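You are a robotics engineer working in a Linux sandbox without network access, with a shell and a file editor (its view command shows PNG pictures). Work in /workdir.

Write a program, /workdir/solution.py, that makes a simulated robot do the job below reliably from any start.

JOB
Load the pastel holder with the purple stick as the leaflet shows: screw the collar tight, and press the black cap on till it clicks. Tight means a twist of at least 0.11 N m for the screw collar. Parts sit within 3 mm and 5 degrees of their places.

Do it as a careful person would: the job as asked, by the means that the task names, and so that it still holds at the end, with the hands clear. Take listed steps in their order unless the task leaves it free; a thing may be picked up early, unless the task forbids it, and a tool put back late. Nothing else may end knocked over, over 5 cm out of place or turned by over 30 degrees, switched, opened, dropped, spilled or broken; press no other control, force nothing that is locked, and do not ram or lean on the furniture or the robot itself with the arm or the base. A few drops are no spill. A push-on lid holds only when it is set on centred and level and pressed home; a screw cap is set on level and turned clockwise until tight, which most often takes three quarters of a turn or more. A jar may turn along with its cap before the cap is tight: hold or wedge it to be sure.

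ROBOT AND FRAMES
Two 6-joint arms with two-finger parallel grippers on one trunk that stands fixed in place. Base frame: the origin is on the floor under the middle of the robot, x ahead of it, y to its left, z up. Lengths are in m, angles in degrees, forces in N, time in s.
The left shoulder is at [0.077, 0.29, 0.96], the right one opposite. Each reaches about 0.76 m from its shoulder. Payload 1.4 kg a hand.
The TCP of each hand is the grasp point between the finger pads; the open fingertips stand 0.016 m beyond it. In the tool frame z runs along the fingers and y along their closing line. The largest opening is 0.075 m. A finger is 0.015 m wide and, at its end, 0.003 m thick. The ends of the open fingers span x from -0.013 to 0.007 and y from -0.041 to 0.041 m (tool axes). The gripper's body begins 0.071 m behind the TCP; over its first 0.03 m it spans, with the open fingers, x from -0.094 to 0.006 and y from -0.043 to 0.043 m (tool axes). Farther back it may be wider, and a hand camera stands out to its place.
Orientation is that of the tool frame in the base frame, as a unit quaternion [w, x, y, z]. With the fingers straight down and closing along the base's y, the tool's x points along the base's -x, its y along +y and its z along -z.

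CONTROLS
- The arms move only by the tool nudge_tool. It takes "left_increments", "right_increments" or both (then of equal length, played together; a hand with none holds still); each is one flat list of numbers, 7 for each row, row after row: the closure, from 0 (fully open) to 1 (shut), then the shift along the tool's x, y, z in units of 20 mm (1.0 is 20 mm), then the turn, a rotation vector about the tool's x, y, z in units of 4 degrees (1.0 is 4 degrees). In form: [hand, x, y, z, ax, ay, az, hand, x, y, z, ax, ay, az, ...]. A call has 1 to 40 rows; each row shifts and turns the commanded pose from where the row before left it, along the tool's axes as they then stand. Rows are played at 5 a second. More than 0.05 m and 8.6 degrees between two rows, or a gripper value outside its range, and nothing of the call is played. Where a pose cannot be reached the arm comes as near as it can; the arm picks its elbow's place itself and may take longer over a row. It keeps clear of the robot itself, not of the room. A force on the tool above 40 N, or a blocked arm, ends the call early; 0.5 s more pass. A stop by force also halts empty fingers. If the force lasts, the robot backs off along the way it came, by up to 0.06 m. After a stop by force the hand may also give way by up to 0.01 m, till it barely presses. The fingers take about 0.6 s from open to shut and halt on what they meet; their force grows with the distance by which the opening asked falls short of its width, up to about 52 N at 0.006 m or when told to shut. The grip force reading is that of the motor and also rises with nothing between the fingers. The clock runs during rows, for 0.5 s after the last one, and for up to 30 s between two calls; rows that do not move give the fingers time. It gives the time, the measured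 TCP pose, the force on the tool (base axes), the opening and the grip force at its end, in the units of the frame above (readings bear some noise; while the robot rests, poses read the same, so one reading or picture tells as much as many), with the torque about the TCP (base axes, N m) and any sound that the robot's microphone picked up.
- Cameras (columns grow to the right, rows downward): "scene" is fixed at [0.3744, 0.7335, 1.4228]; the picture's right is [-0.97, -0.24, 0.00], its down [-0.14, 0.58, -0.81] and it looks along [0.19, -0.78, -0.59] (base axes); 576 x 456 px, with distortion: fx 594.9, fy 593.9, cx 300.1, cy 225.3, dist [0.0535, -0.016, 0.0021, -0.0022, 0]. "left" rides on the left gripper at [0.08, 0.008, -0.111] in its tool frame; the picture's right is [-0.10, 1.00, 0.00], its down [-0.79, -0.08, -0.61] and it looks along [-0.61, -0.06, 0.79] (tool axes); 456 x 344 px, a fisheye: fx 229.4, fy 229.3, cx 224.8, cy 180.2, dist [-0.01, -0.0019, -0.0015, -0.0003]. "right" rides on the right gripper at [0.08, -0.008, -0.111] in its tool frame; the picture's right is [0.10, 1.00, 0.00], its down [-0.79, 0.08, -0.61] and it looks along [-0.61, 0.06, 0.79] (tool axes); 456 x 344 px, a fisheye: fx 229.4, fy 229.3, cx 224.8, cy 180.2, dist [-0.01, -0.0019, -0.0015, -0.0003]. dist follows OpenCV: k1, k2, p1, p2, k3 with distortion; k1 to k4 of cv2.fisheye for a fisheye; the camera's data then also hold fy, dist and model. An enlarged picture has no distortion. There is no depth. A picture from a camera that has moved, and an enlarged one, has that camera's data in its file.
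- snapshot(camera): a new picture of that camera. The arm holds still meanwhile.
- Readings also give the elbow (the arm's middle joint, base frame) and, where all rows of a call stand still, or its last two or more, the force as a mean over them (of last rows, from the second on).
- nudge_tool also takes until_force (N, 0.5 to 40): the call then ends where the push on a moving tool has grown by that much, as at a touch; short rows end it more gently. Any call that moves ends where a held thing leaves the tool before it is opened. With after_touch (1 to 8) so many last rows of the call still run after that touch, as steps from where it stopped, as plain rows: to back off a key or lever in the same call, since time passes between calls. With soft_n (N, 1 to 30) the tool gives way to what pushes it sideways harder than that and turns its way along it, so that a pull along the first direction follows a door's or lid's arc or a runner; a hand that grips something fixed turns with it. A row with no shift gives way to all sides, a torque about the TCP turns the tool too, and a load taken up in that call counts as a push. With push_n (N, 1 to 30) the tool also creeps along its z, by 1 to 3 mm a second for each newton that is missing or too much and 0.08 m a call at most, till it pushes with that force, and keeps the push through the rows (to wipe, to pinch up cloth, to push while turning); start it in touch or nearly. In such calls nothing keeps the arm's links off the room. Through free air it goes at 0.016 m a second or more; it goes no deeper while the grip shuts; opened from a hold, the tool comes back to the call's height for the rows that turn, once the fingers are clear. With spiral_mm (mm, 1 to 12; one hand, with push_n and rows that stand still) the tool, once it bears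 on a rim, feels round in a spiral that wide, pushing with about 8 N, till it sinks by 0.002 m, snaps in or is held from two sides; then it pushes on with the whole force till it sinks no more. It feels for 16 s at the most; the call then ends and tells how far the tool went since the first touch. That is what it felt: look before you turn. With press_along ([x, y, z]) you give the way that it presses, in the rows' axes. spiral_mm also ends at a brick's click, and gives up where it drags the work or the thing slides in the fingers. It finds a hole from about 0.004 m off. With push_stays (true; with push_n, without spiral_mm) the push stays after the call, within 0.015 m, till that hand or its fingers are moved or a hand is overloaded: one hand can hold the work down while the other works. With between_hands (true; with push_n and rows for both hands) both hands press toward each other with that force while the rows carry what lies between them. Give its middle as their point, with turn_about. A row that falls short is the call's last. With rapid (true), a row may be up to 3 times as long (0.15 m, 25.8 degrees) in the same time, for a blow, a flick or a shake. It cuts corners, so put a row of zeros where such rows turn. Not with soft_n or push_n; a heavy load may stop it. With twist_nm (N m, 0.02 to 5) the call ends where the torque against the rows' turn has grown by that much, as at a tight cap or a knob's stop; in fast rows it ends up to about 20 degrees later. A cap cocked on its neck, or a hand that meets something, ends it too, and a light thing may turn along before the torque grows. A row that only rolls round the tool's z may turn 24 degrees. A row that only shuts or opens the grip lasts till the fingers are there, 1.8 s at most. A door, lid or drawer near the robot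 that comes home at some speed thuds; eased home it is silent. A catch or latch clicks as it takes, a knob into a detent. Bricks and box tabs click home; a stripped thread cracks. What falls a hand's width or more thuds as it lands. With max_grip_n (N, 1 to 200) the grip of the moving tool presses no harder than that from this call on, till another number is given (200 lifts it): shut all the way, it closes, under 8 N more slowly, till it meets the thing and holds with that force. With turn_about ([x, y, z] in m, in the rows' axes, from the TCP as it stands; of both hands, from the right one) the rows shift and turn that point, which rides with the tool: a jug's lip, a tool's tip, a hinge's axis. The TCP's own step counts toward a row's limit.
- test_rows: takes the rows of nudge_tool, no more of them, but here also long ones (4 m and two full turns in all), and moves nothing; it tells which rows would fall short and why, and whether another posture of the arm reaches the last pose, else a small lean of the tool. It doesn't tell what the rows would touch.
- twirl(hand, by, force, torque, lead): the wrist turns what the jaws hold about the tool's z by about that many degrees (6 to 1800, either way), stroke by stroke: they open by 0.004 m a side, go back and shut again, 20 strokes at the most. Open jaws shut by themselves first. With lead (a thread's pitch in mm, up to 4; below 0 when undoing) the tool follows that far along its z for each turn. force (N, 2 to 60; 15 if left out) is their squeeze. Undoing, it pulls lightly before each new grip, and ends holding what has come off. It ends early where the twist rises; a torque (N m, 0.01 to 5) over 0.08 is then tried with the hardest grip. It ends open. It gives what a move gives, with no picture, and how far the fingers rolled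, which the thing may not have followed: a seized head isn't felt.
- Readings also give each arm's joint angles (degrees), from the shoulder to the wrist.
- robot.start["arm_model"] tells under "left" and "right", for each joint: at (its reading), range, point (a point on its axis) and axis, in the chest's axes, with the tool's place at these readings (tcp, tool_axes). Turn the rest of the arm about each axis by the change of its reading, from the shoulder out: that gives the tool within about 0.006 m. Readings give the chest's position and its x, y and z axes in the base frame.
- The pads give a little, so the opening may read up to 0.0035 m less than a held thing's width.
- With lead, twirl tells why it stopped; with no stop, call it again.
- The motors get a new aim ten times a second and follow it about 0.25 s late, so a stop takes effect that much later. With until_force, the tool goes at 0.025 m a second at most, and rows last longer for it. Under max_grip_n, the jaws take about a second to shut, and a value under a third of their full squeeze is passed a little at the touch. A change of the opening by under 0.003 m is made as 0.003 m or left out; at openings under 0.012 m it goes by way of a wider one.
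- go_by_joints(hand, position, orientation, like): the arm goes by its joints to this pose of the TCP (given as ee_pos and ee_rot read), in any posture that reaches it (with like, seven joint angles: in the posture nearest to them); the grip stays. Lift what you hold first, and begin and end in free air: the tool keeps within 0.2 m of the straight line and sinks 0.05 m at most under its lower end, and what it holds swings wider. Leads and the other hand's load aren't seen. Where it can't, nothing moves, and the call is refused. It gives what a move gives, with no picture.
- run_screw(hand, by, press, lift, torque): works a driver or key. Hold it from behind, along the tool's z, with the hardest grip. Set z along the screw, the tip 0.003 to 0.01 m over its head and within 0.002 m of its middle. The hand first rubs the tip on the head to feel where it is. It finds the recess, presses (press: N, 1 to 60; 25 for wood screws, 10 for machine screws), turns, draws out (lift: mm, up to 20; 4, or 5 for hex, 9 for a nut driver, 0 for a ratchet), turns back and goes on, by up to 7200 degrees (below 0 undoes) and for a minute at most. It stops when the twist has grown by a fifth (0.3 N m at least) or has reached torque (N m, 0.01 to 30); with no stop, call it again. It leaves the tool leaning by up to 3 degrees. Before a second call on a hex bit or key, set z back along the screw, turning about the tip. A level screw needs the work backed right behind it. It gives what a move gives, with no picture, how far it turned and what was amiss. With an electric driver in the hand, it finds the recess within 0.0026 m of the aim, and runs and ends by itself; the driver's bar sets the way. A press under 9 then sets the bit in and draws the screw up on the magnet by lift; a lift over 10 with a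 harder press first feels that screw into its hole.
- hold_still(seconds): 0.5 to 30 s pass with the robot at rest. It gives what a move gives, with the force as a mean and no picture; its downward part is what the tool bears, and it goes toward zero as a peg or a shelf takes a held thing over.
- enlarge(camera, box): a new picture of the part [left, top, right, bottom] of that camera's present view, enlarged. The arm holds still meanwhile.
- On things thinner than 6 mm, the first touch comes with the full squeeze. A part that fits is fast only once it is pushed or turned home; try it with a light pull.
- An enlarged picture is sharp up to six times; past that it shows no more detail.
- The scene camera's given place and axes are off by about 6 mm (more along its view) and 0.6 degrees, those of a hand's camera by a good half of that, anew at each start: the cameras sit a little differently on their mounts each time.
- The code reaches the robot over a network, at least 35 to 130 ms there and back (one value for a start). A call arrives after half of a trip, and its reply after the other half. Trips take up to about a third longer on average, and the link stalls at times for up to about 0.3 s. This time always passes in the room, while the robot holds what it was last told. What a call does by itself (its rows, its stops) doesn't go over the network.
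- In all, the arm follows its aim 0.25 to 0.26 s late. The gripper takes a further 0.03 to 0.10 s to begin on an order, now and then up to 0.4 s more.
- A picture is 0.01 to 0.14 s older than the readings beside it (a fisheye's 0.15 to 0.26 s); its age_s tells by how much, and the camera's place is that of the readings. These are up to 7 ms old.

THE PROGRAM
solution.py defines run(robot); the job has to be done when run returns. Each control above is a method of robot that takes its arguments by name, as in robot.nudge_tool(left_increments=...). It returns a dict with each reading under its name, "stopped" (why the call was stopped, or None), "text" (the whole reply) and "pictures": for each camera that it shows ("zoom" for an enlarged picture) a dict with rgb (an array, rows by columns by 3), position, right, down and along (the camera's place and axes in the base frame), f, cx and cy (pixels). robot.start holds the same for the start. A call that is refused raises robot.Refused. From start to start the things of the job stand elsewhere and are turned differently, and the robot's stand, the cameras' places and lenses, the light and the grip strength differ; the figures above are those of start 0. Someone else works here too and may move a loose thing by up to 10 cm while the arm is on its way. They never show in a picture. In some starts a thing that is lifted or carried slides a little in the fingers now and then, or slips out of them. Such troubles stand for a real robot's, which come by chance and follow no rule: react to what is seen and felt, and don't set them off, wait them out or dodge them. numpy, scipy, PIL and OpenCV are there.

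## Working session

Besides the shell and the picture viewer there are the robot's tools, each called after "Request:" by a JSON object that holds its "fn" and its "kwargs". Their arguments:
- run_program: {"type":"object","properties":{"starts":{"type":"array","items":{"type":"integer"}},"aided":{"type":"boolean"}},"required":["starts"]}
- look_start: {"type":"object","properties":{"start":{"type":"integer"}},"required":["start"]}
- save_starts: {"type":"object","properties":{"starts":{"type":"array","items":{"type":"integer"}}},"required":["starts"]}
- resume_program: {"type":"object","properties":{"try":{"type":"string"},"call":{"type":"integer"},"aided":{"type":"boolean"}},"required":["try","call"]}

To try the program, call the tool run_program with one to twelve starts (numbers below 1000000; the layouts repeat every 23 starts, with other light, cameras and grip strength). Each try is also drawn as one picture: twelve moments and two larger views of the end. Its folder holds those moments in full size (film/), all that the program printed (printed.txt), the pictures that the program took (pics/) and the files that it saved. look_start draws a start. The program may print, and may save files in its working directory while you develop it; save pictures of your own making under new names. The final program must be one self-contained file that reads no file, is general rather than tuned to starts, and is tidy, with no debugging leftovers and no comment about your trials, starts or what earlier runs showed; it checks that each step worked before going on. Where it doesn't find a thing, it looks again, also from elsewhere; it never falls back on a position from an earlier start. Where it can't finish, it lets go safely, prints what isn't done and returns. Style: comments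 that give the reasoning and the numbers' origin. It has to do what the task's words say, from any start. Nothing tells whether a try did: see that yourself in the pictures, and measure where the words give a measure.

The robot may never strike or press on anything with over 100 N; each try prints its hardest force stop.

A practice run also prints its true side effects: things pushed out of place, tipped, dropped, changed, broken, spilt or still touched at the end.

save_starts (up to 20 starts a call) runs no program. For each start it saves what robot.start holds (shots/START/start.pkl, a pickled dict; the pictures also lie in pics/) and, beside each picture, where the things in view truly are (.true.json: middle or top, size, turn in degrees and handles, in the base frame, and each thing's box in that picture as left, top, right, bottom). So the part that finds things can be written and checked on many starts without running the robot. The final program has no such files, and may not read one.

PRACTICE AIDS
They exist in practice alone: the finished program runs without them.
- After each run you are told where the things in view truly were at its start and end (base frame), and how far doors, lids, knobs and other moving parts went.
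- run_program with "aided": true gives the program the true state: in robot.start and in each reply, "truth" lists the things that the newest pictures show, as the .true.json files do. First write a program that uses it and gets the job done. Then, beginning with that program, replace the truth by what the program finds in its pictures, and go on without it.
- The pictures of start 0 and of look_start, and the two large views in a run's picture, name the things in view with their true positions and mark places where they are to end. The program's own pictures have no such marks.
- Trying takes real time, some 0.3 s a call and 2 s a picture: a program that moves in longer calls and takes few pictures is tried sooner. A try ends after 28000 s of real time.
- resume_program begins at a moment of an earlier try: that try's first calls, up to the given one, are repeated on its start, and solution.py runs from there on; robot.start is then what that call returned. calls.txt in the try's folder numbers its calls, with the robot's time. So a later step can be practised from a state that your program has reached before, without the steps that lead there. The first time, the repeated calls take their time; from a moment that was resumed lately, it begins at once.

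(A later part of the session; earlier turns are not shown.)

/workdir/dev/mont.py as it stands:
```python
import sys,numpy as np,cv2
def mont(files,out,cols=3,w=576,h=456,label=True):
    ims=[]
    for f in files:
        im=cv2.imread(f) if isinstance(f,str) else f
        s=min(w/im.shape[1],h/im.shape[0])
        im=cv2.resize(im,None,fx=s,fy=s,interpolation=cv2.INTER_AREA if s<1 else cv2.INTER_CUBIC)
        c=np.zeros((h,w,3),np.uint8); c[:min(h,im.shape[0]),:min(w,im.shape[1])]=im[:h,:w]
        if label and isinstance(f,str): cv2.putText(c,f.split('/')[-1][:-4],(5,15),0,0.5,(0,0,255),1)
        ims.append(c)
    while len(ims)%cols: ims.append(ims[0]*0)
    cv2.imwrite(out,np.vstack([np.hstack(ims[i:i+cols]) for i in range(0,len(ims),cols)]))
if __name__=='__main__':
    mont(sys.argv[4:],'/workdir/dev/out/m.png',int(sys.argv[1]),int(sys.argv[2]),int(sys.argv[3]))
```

```bash
cd /workdir; cat > dev/kin.py <<'E'
import numpy as np
from scipy.spatial.transform import Rotation as Rot
def unit(v):
    v=np.asarray(v,float); return v/np.linalg.norm(v)
def rotv(v):
    v=np.asarray(v,float); a=np.linalg.norm(v)
    if a<1e-12: return np.eye(3)
    k=v/a; K=np.array([[0,-k[2],k[1]],[k[2],0,-k[0]],[-k[1],k[0],0]])
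    return np.eye(3)+np.sin(a)*K+(1-np.cos(a))*K@K
def logr(R): return Rot.from_matrix(R).as_rotvec()
def pose(R,p):
    T=np.eye(4); T[:3,:3]=R; T[:3,3]=p; return T
def inv(T): return pose(T[:3,:3].T,-T[:3,:3].T@T[:3,3])
def q2R(q): return Rot.from_quat([q[1],q[2],q[3],q[0]]).as_matrix()
def R2q(R):
    q=Rot.from_matrix(R).as_quat(); return [q[3],q[0],q[1],q[2]]
J=[0,1,3,4,5,6]
class Chain:
    def __init__(s,start,hand):
        m=start['arm_model'][hand]
        s.at=np.radians(m['at'])[J]; s.ax=np.array([unit(m['axis'][j]) for j in J])
        s.pt=np.array(m['point'])[J]+np.array(start['chest position'])
        s.rng=np.radians(m['range'])[J]
        s.T0=pose(Rot.from_matrix(np.array(m['tool_axes']).T).as_matrix(),np.array(m['tcp'])+np.array(start['chest position']))
    def fk(s,q,full=False):
        T=np.eye(4); A=[];P=[]
        for a,p,d in zip(s.ax,s.pt,q-s.at):
            A.append(T[:3,:3]@a); P.append(T[:3,:3]@p+T[:3,3])
            R=rotv(a*d); T=T@pose(R,p-R@p)
        T=T@s.T0
        return (T,np.array(A),np.array(P)) if full else T
    def ik(s,T,q0,it=40):
        q=np.array(q0,float)
        for _ in range(it):
            F,A,P=s.fk(q,True)
            e=np.r_[T[:3,3]-F[:3,3],0.2*logr(T[:3,:3]@F[:3,:3].T)]
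            if np.linalg.norm(e)<1e-4: return q
            Jm=np.vstack([np.cross(A,F[:3,3]-P).T,0.2*A.T])
            d=Jm.T@np.linalg.solve(Jm@Jm.T+1e-4*np.eye(6),e)
            q=np.clip(q+d*min(1,0.5/np.abs(d).max()),s.rng[:,0],s.rng[:,1])
        return None
def tool_R(head,tilt,roll=0):
    # heading (deg) of the lean, tilt from straight down, roll about tool z
    return rotv([0,0,np.radians(head)])@rotv([0,-np.radians(tilt),0])@np.diag([-1.,1,-1])@rotv([0,0,np.radians(roll)])
E
cat > dev/t1.py <<'E'
import pickle,sys; sys.path.insert(0,'/workdir/dev')
from kin import *
st=pickle.load(open('/workdir/shots/1/start.pkl','rb'))
c=Chain(st,'left')
print(c.fk(np.radians([19.3, 45.0, 0.0, 55.8, 79.6, 90.4, 19.4])[J]))
for z in (0.76,0.80,0.86,0.90,0.95,1.0):
    out=[]
    for tilt in (-45,-30,0,10,20,30,45,60,90):
        ok=[]
        q=np.radians([0,30,70,60,90,0])
        for r in np.arange(0.15,0.85,0.005):
            T=pose(tool_R(0,tilt),[0.06+r,0.3,z])
            qq=c.ik(T,np.radians([0,30,80,60,90,0]))
            if qq is not None and qq[2]>np.radians(25): ok.append(r)
        out.append('%d:%.2f-%.3f'%(tilt,min(ok),max(ok)) if ok else '%d:-'%tilt)
    print(z,*out)
E
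time python3 dev/t1.py
```

```text
[[-0.99998968 -0.00169019 -0.00421778  0.44740641]
 [-0.0017275   0.99995927  0.00885863  0.14993984]
 [ 0.00420264  0.00886583 -0.99995187  0.9196446 ]
 [ 0.          0.          0.          1.        ]]
0.76 -45:0.15-0.280 -30:0.15-0.355 0:0.15-0.485 10:0.15-0.530 20:0.15-0.570 30:0.19-0.610 45:0.25-0.670 60:0.32-0.715 90:0.58-0.745
0.8 -45:0.15-0.265 -30:0.15-0.340 0:0.15-0.480 10:0.15-0.525 20:0.15-0.565 30:0.15-0.610 45:0.24-0.670 60:0.30-0.715 90:0.57-0.760
0.86 -45:0.15-0.225 -30:0.15-0.305 0:0.15-0.470 10:0.15-0.510 20:0.15-0.550 30:0.15-0.595 45:0.15-0.660 60:0.27-0.715 90:0.52-0.770
0.9 -45:0.15-0.180 -30:0.15-0.265 0:0.15-0.450 10:0.15-0.495 20:0.15-0.540 30:0.15-0.585 45:0.15-0.650 60:0.18-0.710 90:0.47-0.770
0.95 -45:- -30:0.15-0.165 0:0.15-0.415 10:0.15-0.475 20:0.15-0.515 30:0.15-0.565 45:0.15-0.635 60:0.15-0.695 90:0.34-0.770
1.0 -45:- -30:- 0:0.15-0.350 10:0.15-0.435 20:0.15-0.490 30:0.15-0.535 45:0.15-0.610 60:0.15-0.675 90:0.24-0.765
real	0m44.980s
user	0m44.107s
sys	0m0.182s
```

```bash
cd /workdir; cat > dev/rig.py <<'E'
import numpy as np, pickle
from kin import *
class Rig:
    """dev harness: tracks commands, logs everything"""
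    def __init__(s,robot):
        s.r=robot; s.last=robot.start; s.log=[]; s.f=open('log.txt','w')
        s.cmd={h:s.meas(h) for h in('left','right')}
        s.grip={h:float(np.clip(1-robot.start[h+'_opening']/0.075,0,1)) for h in('left','right')}
        st=robot.start if 'arm_model' in robot.start else pickle.load(open('/workdir/shots/1/start.pkl','rb'))
        s.ch={h:Chain(st,h) for h in('left','right')}
    def p(s,*a):
        print(*a,file=s.f); s.f.flush()
    def meas(s,h): return pose(q2R(s.last[h+'_ee_rot']),s.last[h+'_ee_pos'])
    def q(s,h): return np.radians(s.last[h+'_joint angles'])[J]
    def note(s,h,tag):
        r=s.last; M=s.meas(h); E=inv(s.cmd[h])@M
        extra={k:v for k,v in r.items() if not k.startswith(('left_','right_','chest','left joints','right joints')) and k not in('text','t','pictures','truth','stopped')}
        s.p('%-10s t%.1f %s'%(tag,r['t'],h[0]),np.round(M[:3,3]*1e3,1),'lag',np.round((M[:3,3]-s.cmd[h][:3,3])*1e3,1),np.round(np.degrees(logr(M[:3,:3]@s.cmd[h][:3,:3].T)),1),'F',r.get(h+'_mean force',r[h+'_contact_force']),'M',r[h+'_ft_torque'],'op',r[h+'_opening'],r[h+'_grasp_force'],r['stopped'] or '',extra or '')
    def rows(s,h,Ts,grip=None,tag='',**kw):
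        if grip is not None: s.grip[h]=grip
        out=[];C=s.cmd[h]
        for T in Ts:
            D=inv(C)@T; out+=[s.grip[h],*(D[:3,3]/0.02),*(np.degrees(logr(D[:3,:3]))/4)]; C=T
        s.last=s.r.nudge_tool(**{h+'_increments':[float(x) for x in out]},**kw); s.cmd[h]=C
        s.note(h,tag)
        return s.last
    def path(s,A,B,step=0.025,turn=6):
        w=logr(A[:3,:3].T@B[:3,:3]); d=B[:3,3]-A[:3,3]
        n=max(1,int(np.ceil(max(np.linalg.norm(d)/step,np.degrees(np.linalg.norm(w))/turn))))
        return [pose(A[:3,:3]@rotv(w*k/n),A[:3,3]+d*k/n) for k in range(1,n+1)]
    def move(s,h,T,grip=None,step=0.025,turn=6,rest=1,tag='move',**kw):
        P=s.path(s.cmd[h],T,step,turn)+[T]*rest
        for i in range(0,len(P),40): s.rows(h,P[i:i+40],grip,tag,**kw)
        return s.last
    def pic(s,cam,box=None,tag=''):
        r=s.r.snapshot(camera=cam) if box is None else s.r.enlarge(camera=cam,box=[float(x) for x in box])
        p=dict(list(r['pictures'].values())[0]); p.update(cam=cam,tag=tag,read={k:v for k,v in s.last.items() if k not in('pictures','text')},truth=r.get('truth'),cmd={h:s.cmd[h].copy() for h in s.cmd})
        s.log.append(p); return p
    def save(s): pickle.dump(dict(start=s.r.start,pics=s.log),open('log.pkl','wb'))
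E
cat > solution.py <<'E'
import sys; sys.path.insert(0,'/workdir/dev')
from rig import *
def run(robot):
    g=Rig(robot)
    B=np.array([t for t in robot.start['truth'] if t['name']=='holder barrel'][0]['centre'])
    rs=np.random.RandomState(0)
    try:
      for h,sg in(('left',1),('right',-1)):
        o='right' if h=='left' else 'left'
        g.move(o,pose(tool_R(0,10),[0.3,-sg*0.40,0.98]))
        base=np.array([0.06,sg*0.3]); d=B[:2]-base; h0=np.degrees(np.arctan2(d[1],d[0]))
        for k,(back,side,z,dh,tilt,roll) in enumerate([(0.22,0,0.96,0,5,0),(0.17,0,0.92,0,0,0),(0.17,0,0.92,0,0,40),(0.17,0,0.92,0,0,-40),(0.12,0,0.92,0,20,0),(0.12,0.05,0.92,-30,20,0),(0.12,-0.05,0.92,30,20,0),(0.05,0,0.92,0,35,0),(0.0,0,0.90,0,40,0),(0.0,0,0.90,35,40,0),(0.0,0,0.90,0,40,0),(0.0,0,0.90,-35,40,0),(0.0,0,0.90,0,40,0),(0.08,0,0.87,0,45,0),(0.17,0,0.92,0,0,0)]):
            u=unit(d); p=B[:2]-back*u+side*np.array([-u[1],u[0]])
            T=pose(tool_R(h0+dh,tilt,roll),[p[0],p[1],z])
            if g.ch[h].ik(T,g.q(h)) is None: g.p('skip',k); continue
            g.move(h,T,rest=3,tag='m%d'%k)
            g.pic(h,tag=k)
        g.move(h,pose(tool_R(0,10),[0.3,sg*0.40,0.98]))
      g.pic('scene')
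      # look at one gripper with the other's camera
      g.move('left',pose(tool_R(0,0),[0.40,0.05,0.92]),grip=0.6)
      g.move('right',pose(tool_R(90,45),[0.36,-0.10,0.93]))
      g.pic('right',tag='grip'); g.pic('right',[150,60,330,240],tag='grip')
      g.pic('left',tag='grip'); g.pic('left',[150,100,310,260],tag='grip')
      g.pic('scene',tag='grip')
    finally: g.save()
E
```

```text
(no output)
```

Request:
{"fn": "run_program", "kwargs": {"starts": [3,21], "aided": true}}

```text
start 3: the program ran to its end; ended at 98 s after 72 calls; force stops 0; side effects: none; picture: runs/006_start3/film.png
truly, at the start (base frame, m): collet middle [0.475, -0.028, 0.762], turned -131.0 degrees; purple pastel stick middle [0.391, 0.175, 0.775], turned 81.0 degrees; screw collar middle [0.483, -0.09, 0.763], turned 124.0 degrees; holder cap middle [0.567, -0.114, 0.762], turned -97.0 degrees; orange pastel stick middle [0.487, 0.125, 0.775], turned -90.0 degrees; holder barrel middle [0.517, 0.05, 0.8], turned -90.0 degrees; loading board middle [0.487, 0.05, 0.76], turned -90.0 degrees; teal pastel stick middle [0.487, 0.225, 0.775], turned -90.0 degrees
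truly, at the end (base frame, m): collet middle [0.475, -0.028, 0.762], turned -131.0 degrees; purple pastel stick middle [0.391, 0.175, 0.775], turned 81.0 degrees; screw collar middle [0.483, -0.09, 0.763], turned 124.0 degrees; holder cap middle [0.567, -0.114, 0.762], turned -97.0 degrees; holder barrel middle [0.517, 0.05, 0.8], turned -90.0 degrees; orange pastel stick middle [0.487, 0.125, 0.775], turned -90.0 degrees; loading board middle [0.487, 0.05, 0.76], turned -90.0 degrees; teal pastel stick middle [0.487, 0.225, 0.775], turned -90.0 degrees; holder leaflet middle [0.772, 0.026, 0.873], turned -98.0 degrees

start 21: the program ran to its end; ended at 97 s after 72 calls; force stops 0; side effects: none; picture: runs/006_start21/film.png
truly, at the start (base frame, m): collet middle [0.553, -0.121, 0.762], turned -45.0 degrees; purple pastel stick middle [0.508, 0.164, 0.775], turned 144.0 degrees; screw collar middle [0.522, -0.21, 0.763], turned 84.0 degrees; holder cap middle [0.407, -0.103, 0.754], turned 143.0 degrees; teal pastel stick middle [0.537, 0.175, 0.775], turned -90.0 degrees; orange pastel stick middle [0.537, 0.075, 0.775], turned -90.0 degrees; holder barrel middle [0.567, 0.0, 0.8], turned -90.0 degrees; loading board middle [0.537, 0.0, 0.76], turned -90.0 degrees
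truly, at the end (base frame, m): collet middle [0.553, -0.121, 0.762], turned -45.0 degrees; purple pastel stick middle [0.508, 0.164, 0.775], turned 144.0 degrees; screw collar middle [0.522, -0.21, 0.763], turned 84.0 degrees; holder cap middle [0.407, -0.103, 0.754], turned 143.0 degrees; orange pastel stick middle [0.537, 0.075, 0.775], turned -90.0 degrees; holder barrel middle [0.567, 0.0, 0.8], turned -90.0 degrees; loading board middle [0.537, 0.0, 0.76], turned -90.0 degrees; teal pastel stick middle [0.537, 0.175, 0.775], turned -90.0 degrees; holder leaflet middle [0.786, -0.014, 0.873], turned -97.0 degrees
```

```bash
cd /workdir; d=$(ls -d runs/* | tail -1); echo $d; cat $d/log.txt | cut -c1-170; python3 dev/mont.py 4 456 344 $(ls $d/pics/*left.png | sed -n 2,13p)
```

```text
runs/006_start3
move       t3.4 r [ 293.  -398.9  979.2] lag [-7.   1.1 -0.8] [-0.5  1.1 -0.7] F [-2.3, 1.1, -0.6] M [0.0, 0.03, -0.06] op 0.075 0.0  
m0         t5.6 l [323.4 154.7 963.6] lag [-0.6 -0.9  3.6] [ 0.2 -0.1  0.5] F [0.33, -0.55, 1.22] M [0.06, 0.01, 0.02] op 0.075 0.1  
m1         t7.4 l [365.1 131.3 921. ] lag [-2.8 -0.3  1. ] [ 0.1 -0.5  0.1] F [-2.6, 1.2, -1.13] M [0.04, 0.0, 0.04] op 0.075 0.1  
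m2         t10.1 l [368.9 133.4 916.4] lag [ 1.   1.8 -3.6] [0.9 0.7 1.1] F [2.64, -1.15, 0.58] M [0.06, 0.01, 0.01] op 0.075 0.0  
m3         t14.1 l [367.5 130.  916.3] lag [-0.4 -1.6 -3.7] [ 0.6  0.9 -0.9] F [2.31, -1.48, 0.39] M [0.02, 0.01, -0.04] op 0.075 0.0  
m4         t16.9 l [412.8 110.3 913.9] lag [ 1.1  2.7 -6.1] [1.  1.1 0.8] F [3.38, -1.59, 0.42] M [0.01, 0.02, 0.02] op 0.075 0.1  
m5         t19.4 l [433.2 151.2 920.4] lag [-2.5 -0.3  0.4] [ 0.2 -0.4  0.4] F [-3.47, 0.75, -1.07] M [0.01, -0.03, 0.0] op 0.075 0.0  
m6         t22.8 l [387.1  64.2 922.7] lag [-0.6  0.5  2.7] [-0.6 -0.2 -0.6] F [-2.62, 2.4, -0.86] M [-0.06, 0.0, -0.04] op 0.075 0.0  
m7         t25.2 l [473.1  73.7 929.1] lag [-0.  -0.3  9.1] [-0.1 -0.8  0.7] F [-0.03, 0.1, 1.43] M [0.03, 0.02, 0.06] op 0.075 0.1  
m8         t27.1 l [510.   52.3 900.8] lag [-7.   2.3  0.8] [0.3 0.7 0.5] F [-3.59, 2.14, -0.35] M [0.03, 0.02, 0.06] op 0.075 0.0  
m9         t29.5 l [516.1  51.1 904.7] lag [-0.9  1.1  4.7] [-0.6 -0.7 -0.6] F [-3.45, 2.69, -0.67] M [-0.04, 0.02, -0.02] op 0.075 0.1  
m10        t31.9 l [514.5  49.8 888.2] lag [ -2.5  -0.2 -11.8] [0.9 1.5 0.4] F [3.26, -2.27, -0.05] M [0.05, 0.02, 0.02] op 0.075 0.0  
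m11        t34.4 l [515.9  48.6 905.1] lag [-1.1 -1.4  5.1] [-0.2 -0.8  0.5] F [-3.87, 0.96, -0.13] M [-0.02, -0.02, 0.04] op 0.075 0.0  
m12        t36.8 l [516.3  50.7 888. ] lag [ -0.7   0.7 -12. ] [ 0.7  1.5 -0.6] F [4.35, -1.55, -0.22] M [0.02, 0.04, -0.01] op 0.075 0.0  
m13        t38.8 l [445.5  90.4 860.9] lag [-1.3  2.  -9.1] [ 0.9  1.5 -0.2] F [2.6, -0.62, -0.99] M [0.0, 0.03, -0.07] op 0.075 0.1  
m14        t41.7 l [366.3 134.4 921.5] lag [-1.6  2.8  1.5] [-0.1 -0.3 -0.3] F [-2.99, 1.98, -0.85] M [0.02, -0.03, -0.02] op 0.075 0.1  
move       t44.9 l [299.9 400.4 973.3] lag [-0.1  0.4 -6.7] [0.4 0.9 0.5] F [0.2, -0.2, -1.0] M [0.05, -0.01, 0.02] op 0.075 0.1  
move       t45.9 l [299.7 400.2 973.4] lag [-0.3  0.2 -6.6] [0.3 1.1 0.4] F [0.32, -0.15, -1.13] M [0.05, -0.03, 0.03] op 0.075 0.1  
m0         t49.6 r [340.4 -83.8 961.2] lag [-1.9 -0.   1.2] [ 0.9 -0.2  0.3] F [-2.99, -1.87, -1.53] M [0.02, 0.0, 0.07] op 0.075 0.0  
m1         t51.5 r [381.  -53.4 922.9] lag [-1.  -0.   2.9] [ 0.9 -0.2  0.1] F [-3.31, -2.82, -1.22] M [0.06, -0.02, 0.02] op 0.075 0.0  
m2         t54.1 r [380.8 -51.7 915.3] lag [-1.2  1.7 -4.7] [-0.2  1.4  0.6] F [3.2, 2.39, 1.01] M [0.02, 0.06, -0.01] op 0.075 0.0  
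m3         t58.1 r [381.5 -53.9 912.7] lag [-0.5 -0.5 -7.3] [-0.7  1.4 -1.1] F [3.47, 2.67, 0.56] M [-0.04, 0.05, -0.01] op 0.075 0.0  
m4         t61.0 r [419.6 -20.7 911.2] lag [-2.1  2.3 -8.8] [-0.7  1.4  0.7] F [3.67, 3.31, 0.68] M [-0.01, 0.04, 0.04] op 0.075 0.0  
m5         t63.4 r [391.   15.9 920.8] lag [-0.3 -0.8  0.8] [ 0.5 -0.1  0.6] F [-2.57, -2.73, -1.39] M [0.04, 0.01, 0.05] op 0.075 0.0  
m6         t66.9 r [452.5 -62.7 924.8] lag [ 0.4 -0.   4.8] [-0.3 -1.2 -0.4] F [-3.5, -1.84, -1.37] M [-0.02, -0.03, -0.07] op 0.075 0.0  
m7         t69.3 r [477.3  19.1 930.3] lag [-0.  -0.5 10.3] [ 0.5 -0.3  0.5] F [0.54, -0.16, 1.12] M [-0.03, 0.07, 0.05] op 0.075 0.0  
m8         t71.1 r [512.4  45.1 903.1] lag [-4.6 -4.9  3.1] [-0.3  0.6  0.4] F [-3.61, -3.63, -0.52] M [-0.06, 0.05, 0.09] op 0.075 0.1  
m9         t73.6 r [517.8  49.9 907.9] lag [ 0.8 -0.1  7.9] [ 0.4 -1.3 -0.9] F [-4.88, -2.92, -0.84] M [0.01, -0.04, -0.03] op 0.075 0.1  
m10        t76.0 r [515.1  47.1 884.8] lag [ -1.9  -2.9 -15.2] [-1.1  2.   0.8] F [3.46, 1.96, -0.19] M [0.02, 0.07, 0.08] op 0.075 0.0  
m11        t78.4 r [517.8  50.1 906.4] lag [0.8 0.1 6.4] [ 0.9 -0.5  0.8] F [-3.65, -4.3, -1.14] M [0.04, 0.0, 0.04] op 0.075 0.1  
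m12        t80.9 r [515.1  49.2 885.1] lag [ -1.9  -0.8 -14.9] [-1.4  1.3 -0.5] F [4.64, 3.72, -0.2] M [-0.02, 0.01, -0.01] op 0.075 0.1  
m13        t82.9 r [4.518e+02 5.000e-01 8.593e+02] lag [ -1.7  -0.9 -10.7] [-1.1  1.2 -0.6] F [2.34, 2.44, -0.53] M [-0.07, 0.03, -0.03] op 0.075 0.1  
m14        t85.8 r [380.6 -52.9 924.5] lag [-1.4  0.5  4.5] [ 0.7 -0.7  0.1] F [-3.87, -3.11, -1.08] M [0.04, 0.02, 0.0] op 0.075 0.1  
move       t89.6 r [ 298.  -401.2  972.6] lag [-2.  -1.2 -7.4] [-0.2  1.2 -0.6] F [-0.1, -0.3, -1.7] M [-0.04, -0.03, -0.04] op 0.075 0.0  
move       t93.4 l [400.2  52.3 922. ] lag [0.2 2.3 2. ] [-0.1 -1.  -0.6] F [-4.9, 3.2, -1.4] M [0.02, 0.0, 0.0] op 0.03 0.1  
move       t97.4 r [ 355.6 -107.1  927.4] lag [-4.4 -7.1 -2.6] [-1.4  0.9 -1.5] F [-1.5, -0.9, -1.0] M [-0.08, 0.04, -0.06] op 0.075 0.0  
```

View /workdir/dev/out/m.png

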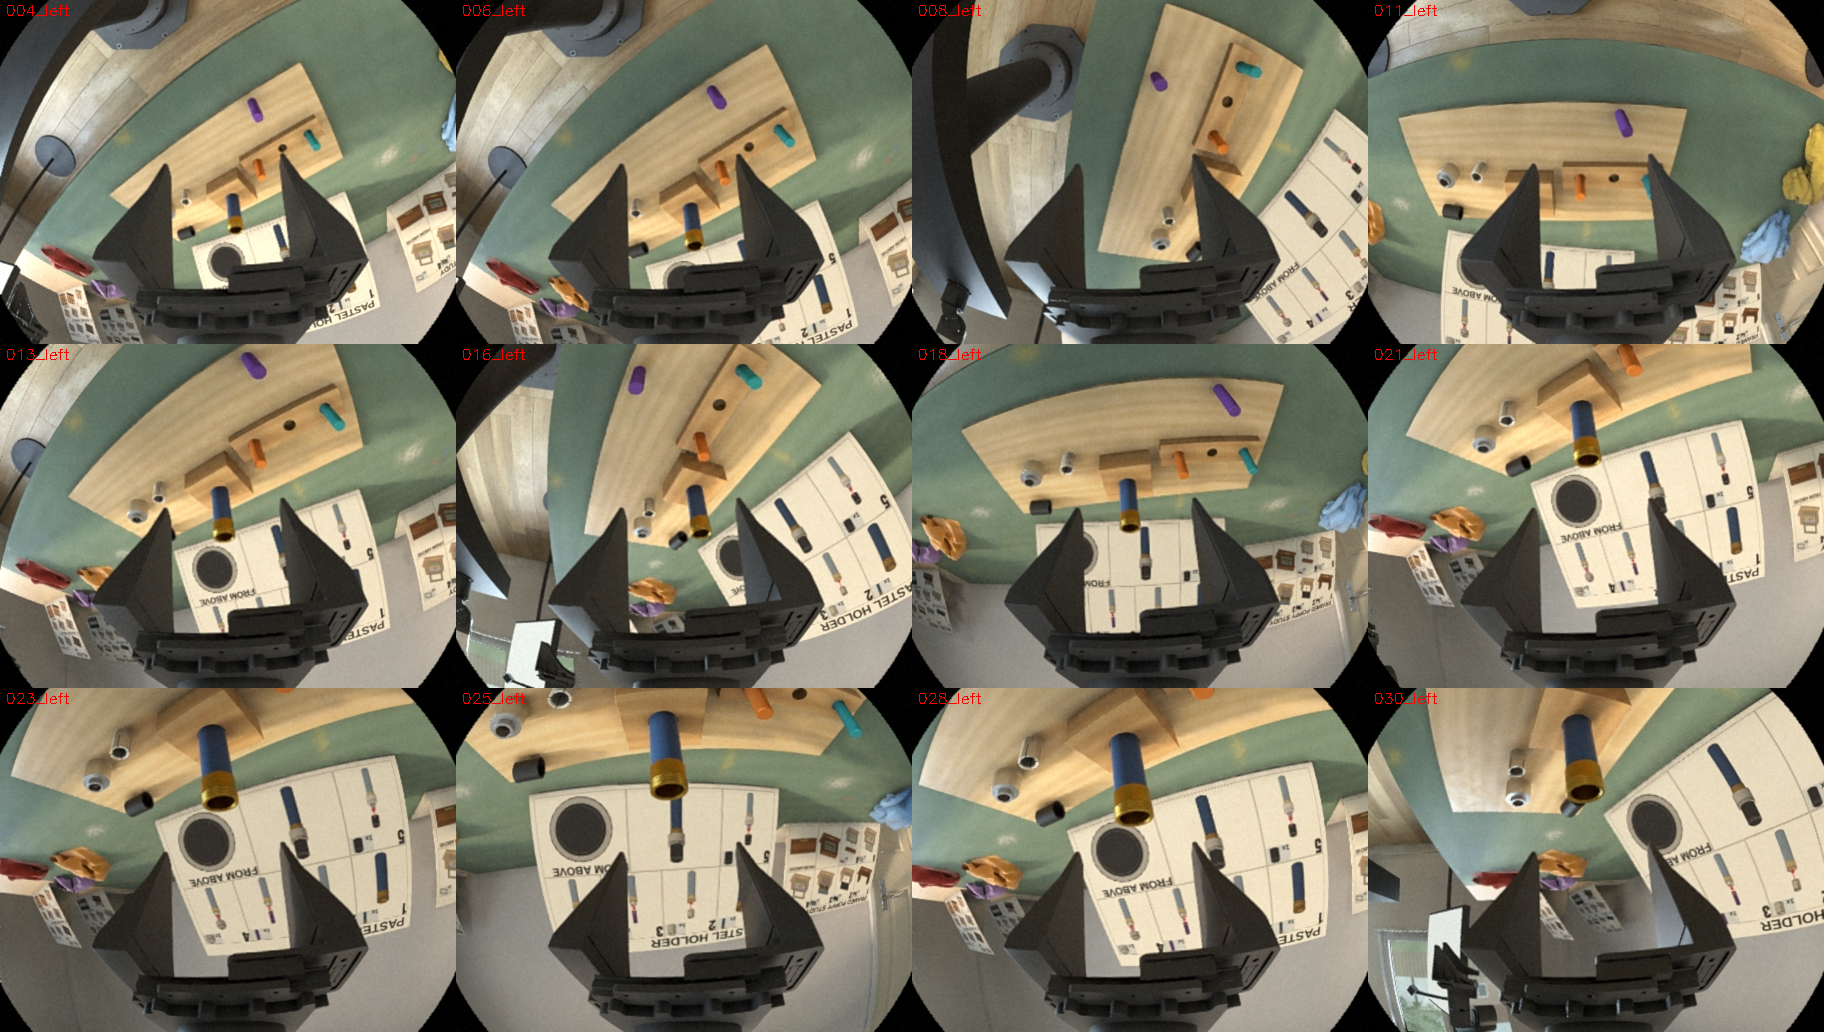

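```bash
cd /workdir; d=runs/006_start3; python3 dev/mont.py 3 560 456 $(ls $d/pics/*.png | tail -5); cat > dev/t2.py <<'E'
import pickle,sys; sys.path.insert(0,'/workdir/dev')
from kin import *
np.set_printoptions(precision=2,suppress=True,linewidth=200)
for d in ('006_start3','006_start21'):
  L=pickle.load(open(f'/workdir/runs/{d}/log.pkl','rb'))
  for h in('left','right')[:1 if '21' in d else 2]:
    c=Chain(L['start'],h); prev=None
    print(d,h)
    for p in L['pics']:
        if p['cam']!=h or p['tag']=='grip': continue
        r=p['read']; q=np.radians(r[h+'_joint angles'])[J]
        M=pose(q2R(r[h+'_ee_rot']),r[h+'_ee_pos'])
        qm=c.ik(M,q); qc=c.ik(p['cmd'][h],q)
        print('%2d'%p['tag'],np.degrees(q),'lag',np.degrees(qm-qc),'dir',np.degrees(q-prev).round(0) if prev is not None else '', 'fk',(c.fk(q)[:3,3]-M[:3,3])*1e3)
        prev=q
E
python3 dev/t2.py
```

```text
006_start3 left
 0 [28.9 11.2 95.3 68.4 90.3  0.7] lag [ 0.24 -0.09 -0.71  0.77  0.26  0.75] dir  fk [0.07 0.24 0.07]
 1 [29.  27.3 84.  68.4 90.3  0.4] lag [ 0.37 -0.92  1.06 -0.52  0.34  0.44] dir [  0.  16. -11.   0.   0.  -0.] fk [-0.11  0.29 -0.01]
 2 [ 32.6  27.2  85.4  68.4  90.3 -35. ] lag [-0.26  1.2  -0.76  0.57  0.36  0.85] dir [  4.  -0.   1.   0.   0. -35.] fk [-0.22  0.23  0.16]
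 3 [24.9 27.4 85.1 68.5 90.3 35.3] lag [ 0.4   1.29 -0.91  0.66  0.19 -0.47] dir [-8.  0. -0.  0.  0. 70.] fk [0.27 0.04 0.01]
 4 [28.4 22.  93.1 46.5 90.5  0.4] lag [-0.26  1.49 -0.87  0.84  0.49  0.44] dir [  3.  -5.   8. -22.   0. -35.] fk [-0.12  0.32 -0.62]
 5 [ 20.5  22.   91.3  50.4  78.2 -36.1] lag [ 0.34 -0.85  1.13 -0.73  0.56  0.65] dir [ -8.   0.  -2.   4. -12. -36.] fk [-0.17  0.16  0.24]
 6 [ 37.   22.   90.8  50.6 101.7  36.1] lag [-0.18 -0.77  0.52 -0.37 -0.57 -0.66] dir [16.  0. -0.  0. 24. 72.] fk [-0.15 -0.16  0.27]
 7 [28.9 22.3 93.9 28.2 90.7  0.6] lag [ 0.25 -0.94 -0.49  0.72  0.76  0.58] dir [ -8.   0.   3. -22. -11. -36.] fk [-0.34  0.25 -0.19]
 8 [29.  30.5 90.1 20.1 90.5  0.6] lag [ 0.25 -1.1   1.17  0.68  0.46  0.63] dir [ 0.  8. -4. -8. -0.  0.] fk [-0.34 -0.4  -0.25]
 9 [ 33.7  35.   81.5  29.8 113.9  32.3] lag [-0.16 -1.42  1.58 -1.3  -0.5  -0.6 ] dir [ 5.  4. -9. 10. 23. 32.] fk [-0.32  0.08 -0.71]
10 [29.  33.2 88.3 20.3 90.5  0.4] lag [ 0.28  1.5  -0.42  0.67  0.53  0.47] dir [ -5.  -2.   7. -10. -23. -32.] fk [-0.16 -0.32 -0.22]
11 [ 23.8  35.2  81.   30.   66.  -32.3] lag [ 0.32 -1.19  1.1  -1.03  0.57  0.67] dir [ -5.   2.  -7.  10. -25. -33.] fk [-0.03 -0.07 -0.08]
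12 [28.5 33.3 88.1 20.2 89.5 -0.5] lag [-0.16  1.66 -0.57  0.51 -0.54 -0.48] dir [  5.  -2.   7. -10.  24.  32.] fk [0.27 0.2  0.55]
13 [ 28.5  17.7 121.3  -2.4  89.8  -0.3] lag [-0.18  1.43 -0.58  0.9  -0.16 -0.34] dir [  0. -16.  33. -23.   0.   0.] fk [ 0.49 -0.36  0.17]
14 [28.5 27.3 83.9 68.5 90.  -0.5] lag [-0.19 -0.98  1.06 -0.4   0.08 -0.47] dir [  0.  10. -37.  71.   0.  -0.] fk [ 0.12 -0.33 -0.07]
006_start3 right
 0 [37.3 22.8 80.7 71.  89.3 -0.4] lag [-0.08 -1.01  1.09 -0.73 -0.65 -0.33] dir  fk [-0.03 -0.45 -0.07]
 1 [37.3 41.1 61.5 76.6 89.4 -0.3] lag [-0.14 -1.05  1.01 -0.63 -0.62 -0.24] dir [  0.  18. -19.   6.   0.   0.] fk [0.32 0.08 0.28]
 2 [33.9 41.  63.8 76.4 89.4 35.7] lag [ 0.1   1.54 -1.27  0.97 -0.59 -0.52] dir [-3. -0.  2. -0.  0. 36.] fk [-0.22  0.16  0.16]
 3 [ 40.9  41.1  64.1  76.2  89.6 -35.5] lag [-0.25  1.69 -0.99  0.76 -0.42  0.83] dir [  7.   0.   0.  -0.   0. -71.] fk [-0.16 -0.03  0.39]
 4 [37.7 34.6 74.7 52.2 89.6 -0.3] lag [ 0.26  1.67 -0.87  0.69 -0.42 -0.3 ] dir [ -3.  -6.  11. -24.   0.  35.] fk [ 0.23 -0.01 -0.09]
 5 [ 44.7  34.9  72.   56.5 101.5  35.1] lag [-0.17 -0.66  0.92 -0.75 -0.47 -0.62] dir [ 7.  0. -3.  4. 12. 35.] fk [ 0.12  0.02 -0.3 ]
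 6 [ 30.3  34.5  71.7  56.7  79.  -35.2] lag [ 0.32 -0.96  0.55 -0.56  1.04  0.48] dir [-14.  -0.  -0.   0. -22. -70.] fk [-0.2  -0.16  0.07]
 7 [37.2 34.7 74.9 34.8 89.4 -0.5] lag [-0.19 -0.87 -0.72  1.03 -0.59 -0.45] dir [  7.   0.   3. -22.  10.  35.] fk [ 0.33 -0.38  0.07]
 8 [37.2 43.3 68.5 28.9 89.5 -0.5] lag [-0.22 -1.23  1.09  0.82 -0.47 -0.4 ] dir [ 0.  9. -6. -6.  0.  0.] fk [ 0.17 -0.22 -0.09]
 9 [ 32.9  49.1  56.7  39.7  66.7 -31.7] lag [ 0.17 -1.79  1.91 -1.7   0.94  0.73] dir [ -4.   6. -12.  11. -23. -31.] fk [ 0.27 -0.5   0.34]
10 [37.1 46.3 66.8 29.2 89.1 -0.7] lag [-0.35  1.78 -0.66  1.08 -1.   -0.7 ] dir [  4.  -3.  10. -11.  22.  31.] fk [-0.21 -0.44 -0.39]
11 [ 41.9  49.7  55.9  40.3 113.3  31.6] lag [-0.25 -1.33  1.3  -1.23 -0.87 -0.74] dir [  5.   3. -11.  11.  24.  32.] fk [-0.28  0.52 -0.07]
12 [37.7 46.3 66.8 28.7 90.8  0.4] lag [ 0.23  1.76 -0.52  0.59  0.73  0.4 ] dir [ -4.  -3.  11. -12. -22. -31.] fk [0.13 0.12 0.29]
13 [ 37.7  27.9 106.6   2.   90.6   0.5] lag [ 0.21  1.49 -0.51  0.66  0.64  0.53] dir [  0. -18.  40. -27.  -0.   0.] fk [-0.21  0.45  0.46]
14 [37.5 40.8 61.7 76.5 89.8 -0.1] lag [ 0.12 -1.48  1.31 -0.85 -0.14  0.01] dir [ -0.  13. -45.  74.  -1.  -1.] fk [ 0.3  -0.23 -0.12]
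006_start21 left
 0 [30.9 26.1 75.8 73.6 89.6  0.5] lag [ 0.27 -0.87  0.86  0.63 -0.32  0.59] dir  fk [ 0.24 -0.67 -0.04]
 1 [30.8 45.5 53.7 80.1 89.6  0.3] lag [ 0.2  -0.97  0.73 -0.35 -0.43  0.33] dir [ -0.  19. -22.   6.   0.  -0.] fk [ 0.45 -0.17  0.26]
 2 [ 33.8  45.2  57.6  78.8  89.7 -36. ] lag [-0.38  1.75 -0.77  0.63 -0.31  0.43] dir [  3.  -0.   4.  -1.   0. -36.] fk [ 0.02 -0.11 -0.31]
 3 [27.2 45.2 57.6 78.7 89.7 35.6] lag [ 0.17  1.74 -0.67  0.43 -0.37 -0.84] dir [-7.  0.  0. -0.  0. 72.] fk [ 0.28  0.02 -0.02]
 4 [30.3 38.2 69.2 54.3 90.7  0.5] lag [-0.35  1.79 -0.77  0.65  0.64  0.56] dir [  3.  -7.  12. -24.   1. -35.] fk [ 0.21 -0.43 -0.21]
 5 [ 23.7  38.1  66.5  58.6  78.7 -34.9] lag [ 0.32 -1.03  1.3  -0.99  0.6   0.65] dir [ -7.  -0.  -3.   4. -12. -35.] fk [-0.05  0.06 -0.37]
 6 [ 37.6  38.2  66.3  58.3 101.4  34.9] lag [-0.22 -0.89  0.98 -1.11 -0.56 -0.55] dir [14.  0. -0. -0. 23. 70.] fk [ 0.29 -0.03 -0.55]
 7 [30.7 38.1 69.  36.9 90.2  0.4] lag [ 0.07 -0.8  -1.19  1.04  0.32  0.35] dir [ -7.  -0.   3. -21. -11. -34.] fk [-0.4  -0.53 -0.23]
 8 [30.7 46.8 61.7 32.  90.3  0.3] lag [ 0.12 -1.41  0.83  1.23  0.28  0.34] dir [ 0.  9. -7. -5.  0. -0.] fk [0.41 0.06 0.25]
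 9 [ 35.   54.2  47.2  44.1 113.6  31.4] lag [-0.1  -1.78  1.71 -1.55 -0.56 -0.89] dir [  4.   7. -15.  12.  23.  31.] fk [ 0.47  0.24 -0.31]
10 [30.9 50.3 60.  31.8 90.5  0.6] lag [ 0.28  1.93 -0.65  0.69  0.55  0.55] dir [ -4.  -4.  13. -12. -23. -31.] fk [-0.42 -0.19 -0.66]
11 [ 26.3  54.3  47.2  44.4  66.4 -31.7] lag [ 0.26 -1.73  1.76 -1.38  0.54  0.67] dir [ -5.   4. -13.  13. -24. -32.] fk [ 0.09  0.31 -0.65]
12 [30.5 49.9 60.7 31.1 89.5 -0.6] lag [-0.15  1.58  0.06  0.19 -0.5  -0.68] dir [  4.  -4.  14. -13.  23.  31.] fk [ 0.21 -0.86  0.34]
13 [ 30.6  30.6 102.2   3.9  89.7  -0.5] lag [-0.04  1.5  -0.86  1.01 -0.25 -0.42] dir [  0. -19.  42. -27.   0.   0.] fk [-0.3  -0.36 -0.65]
14 [30.5 45.  54.1 79.7 89.5 -0.5] lag [-0.14 -1.5   1.14 -0.74 -0.54 -0.48] dir [ -0.  14. -48.  76.  -0.   0.] fk [ 0.32 -0.44  0.08]
```

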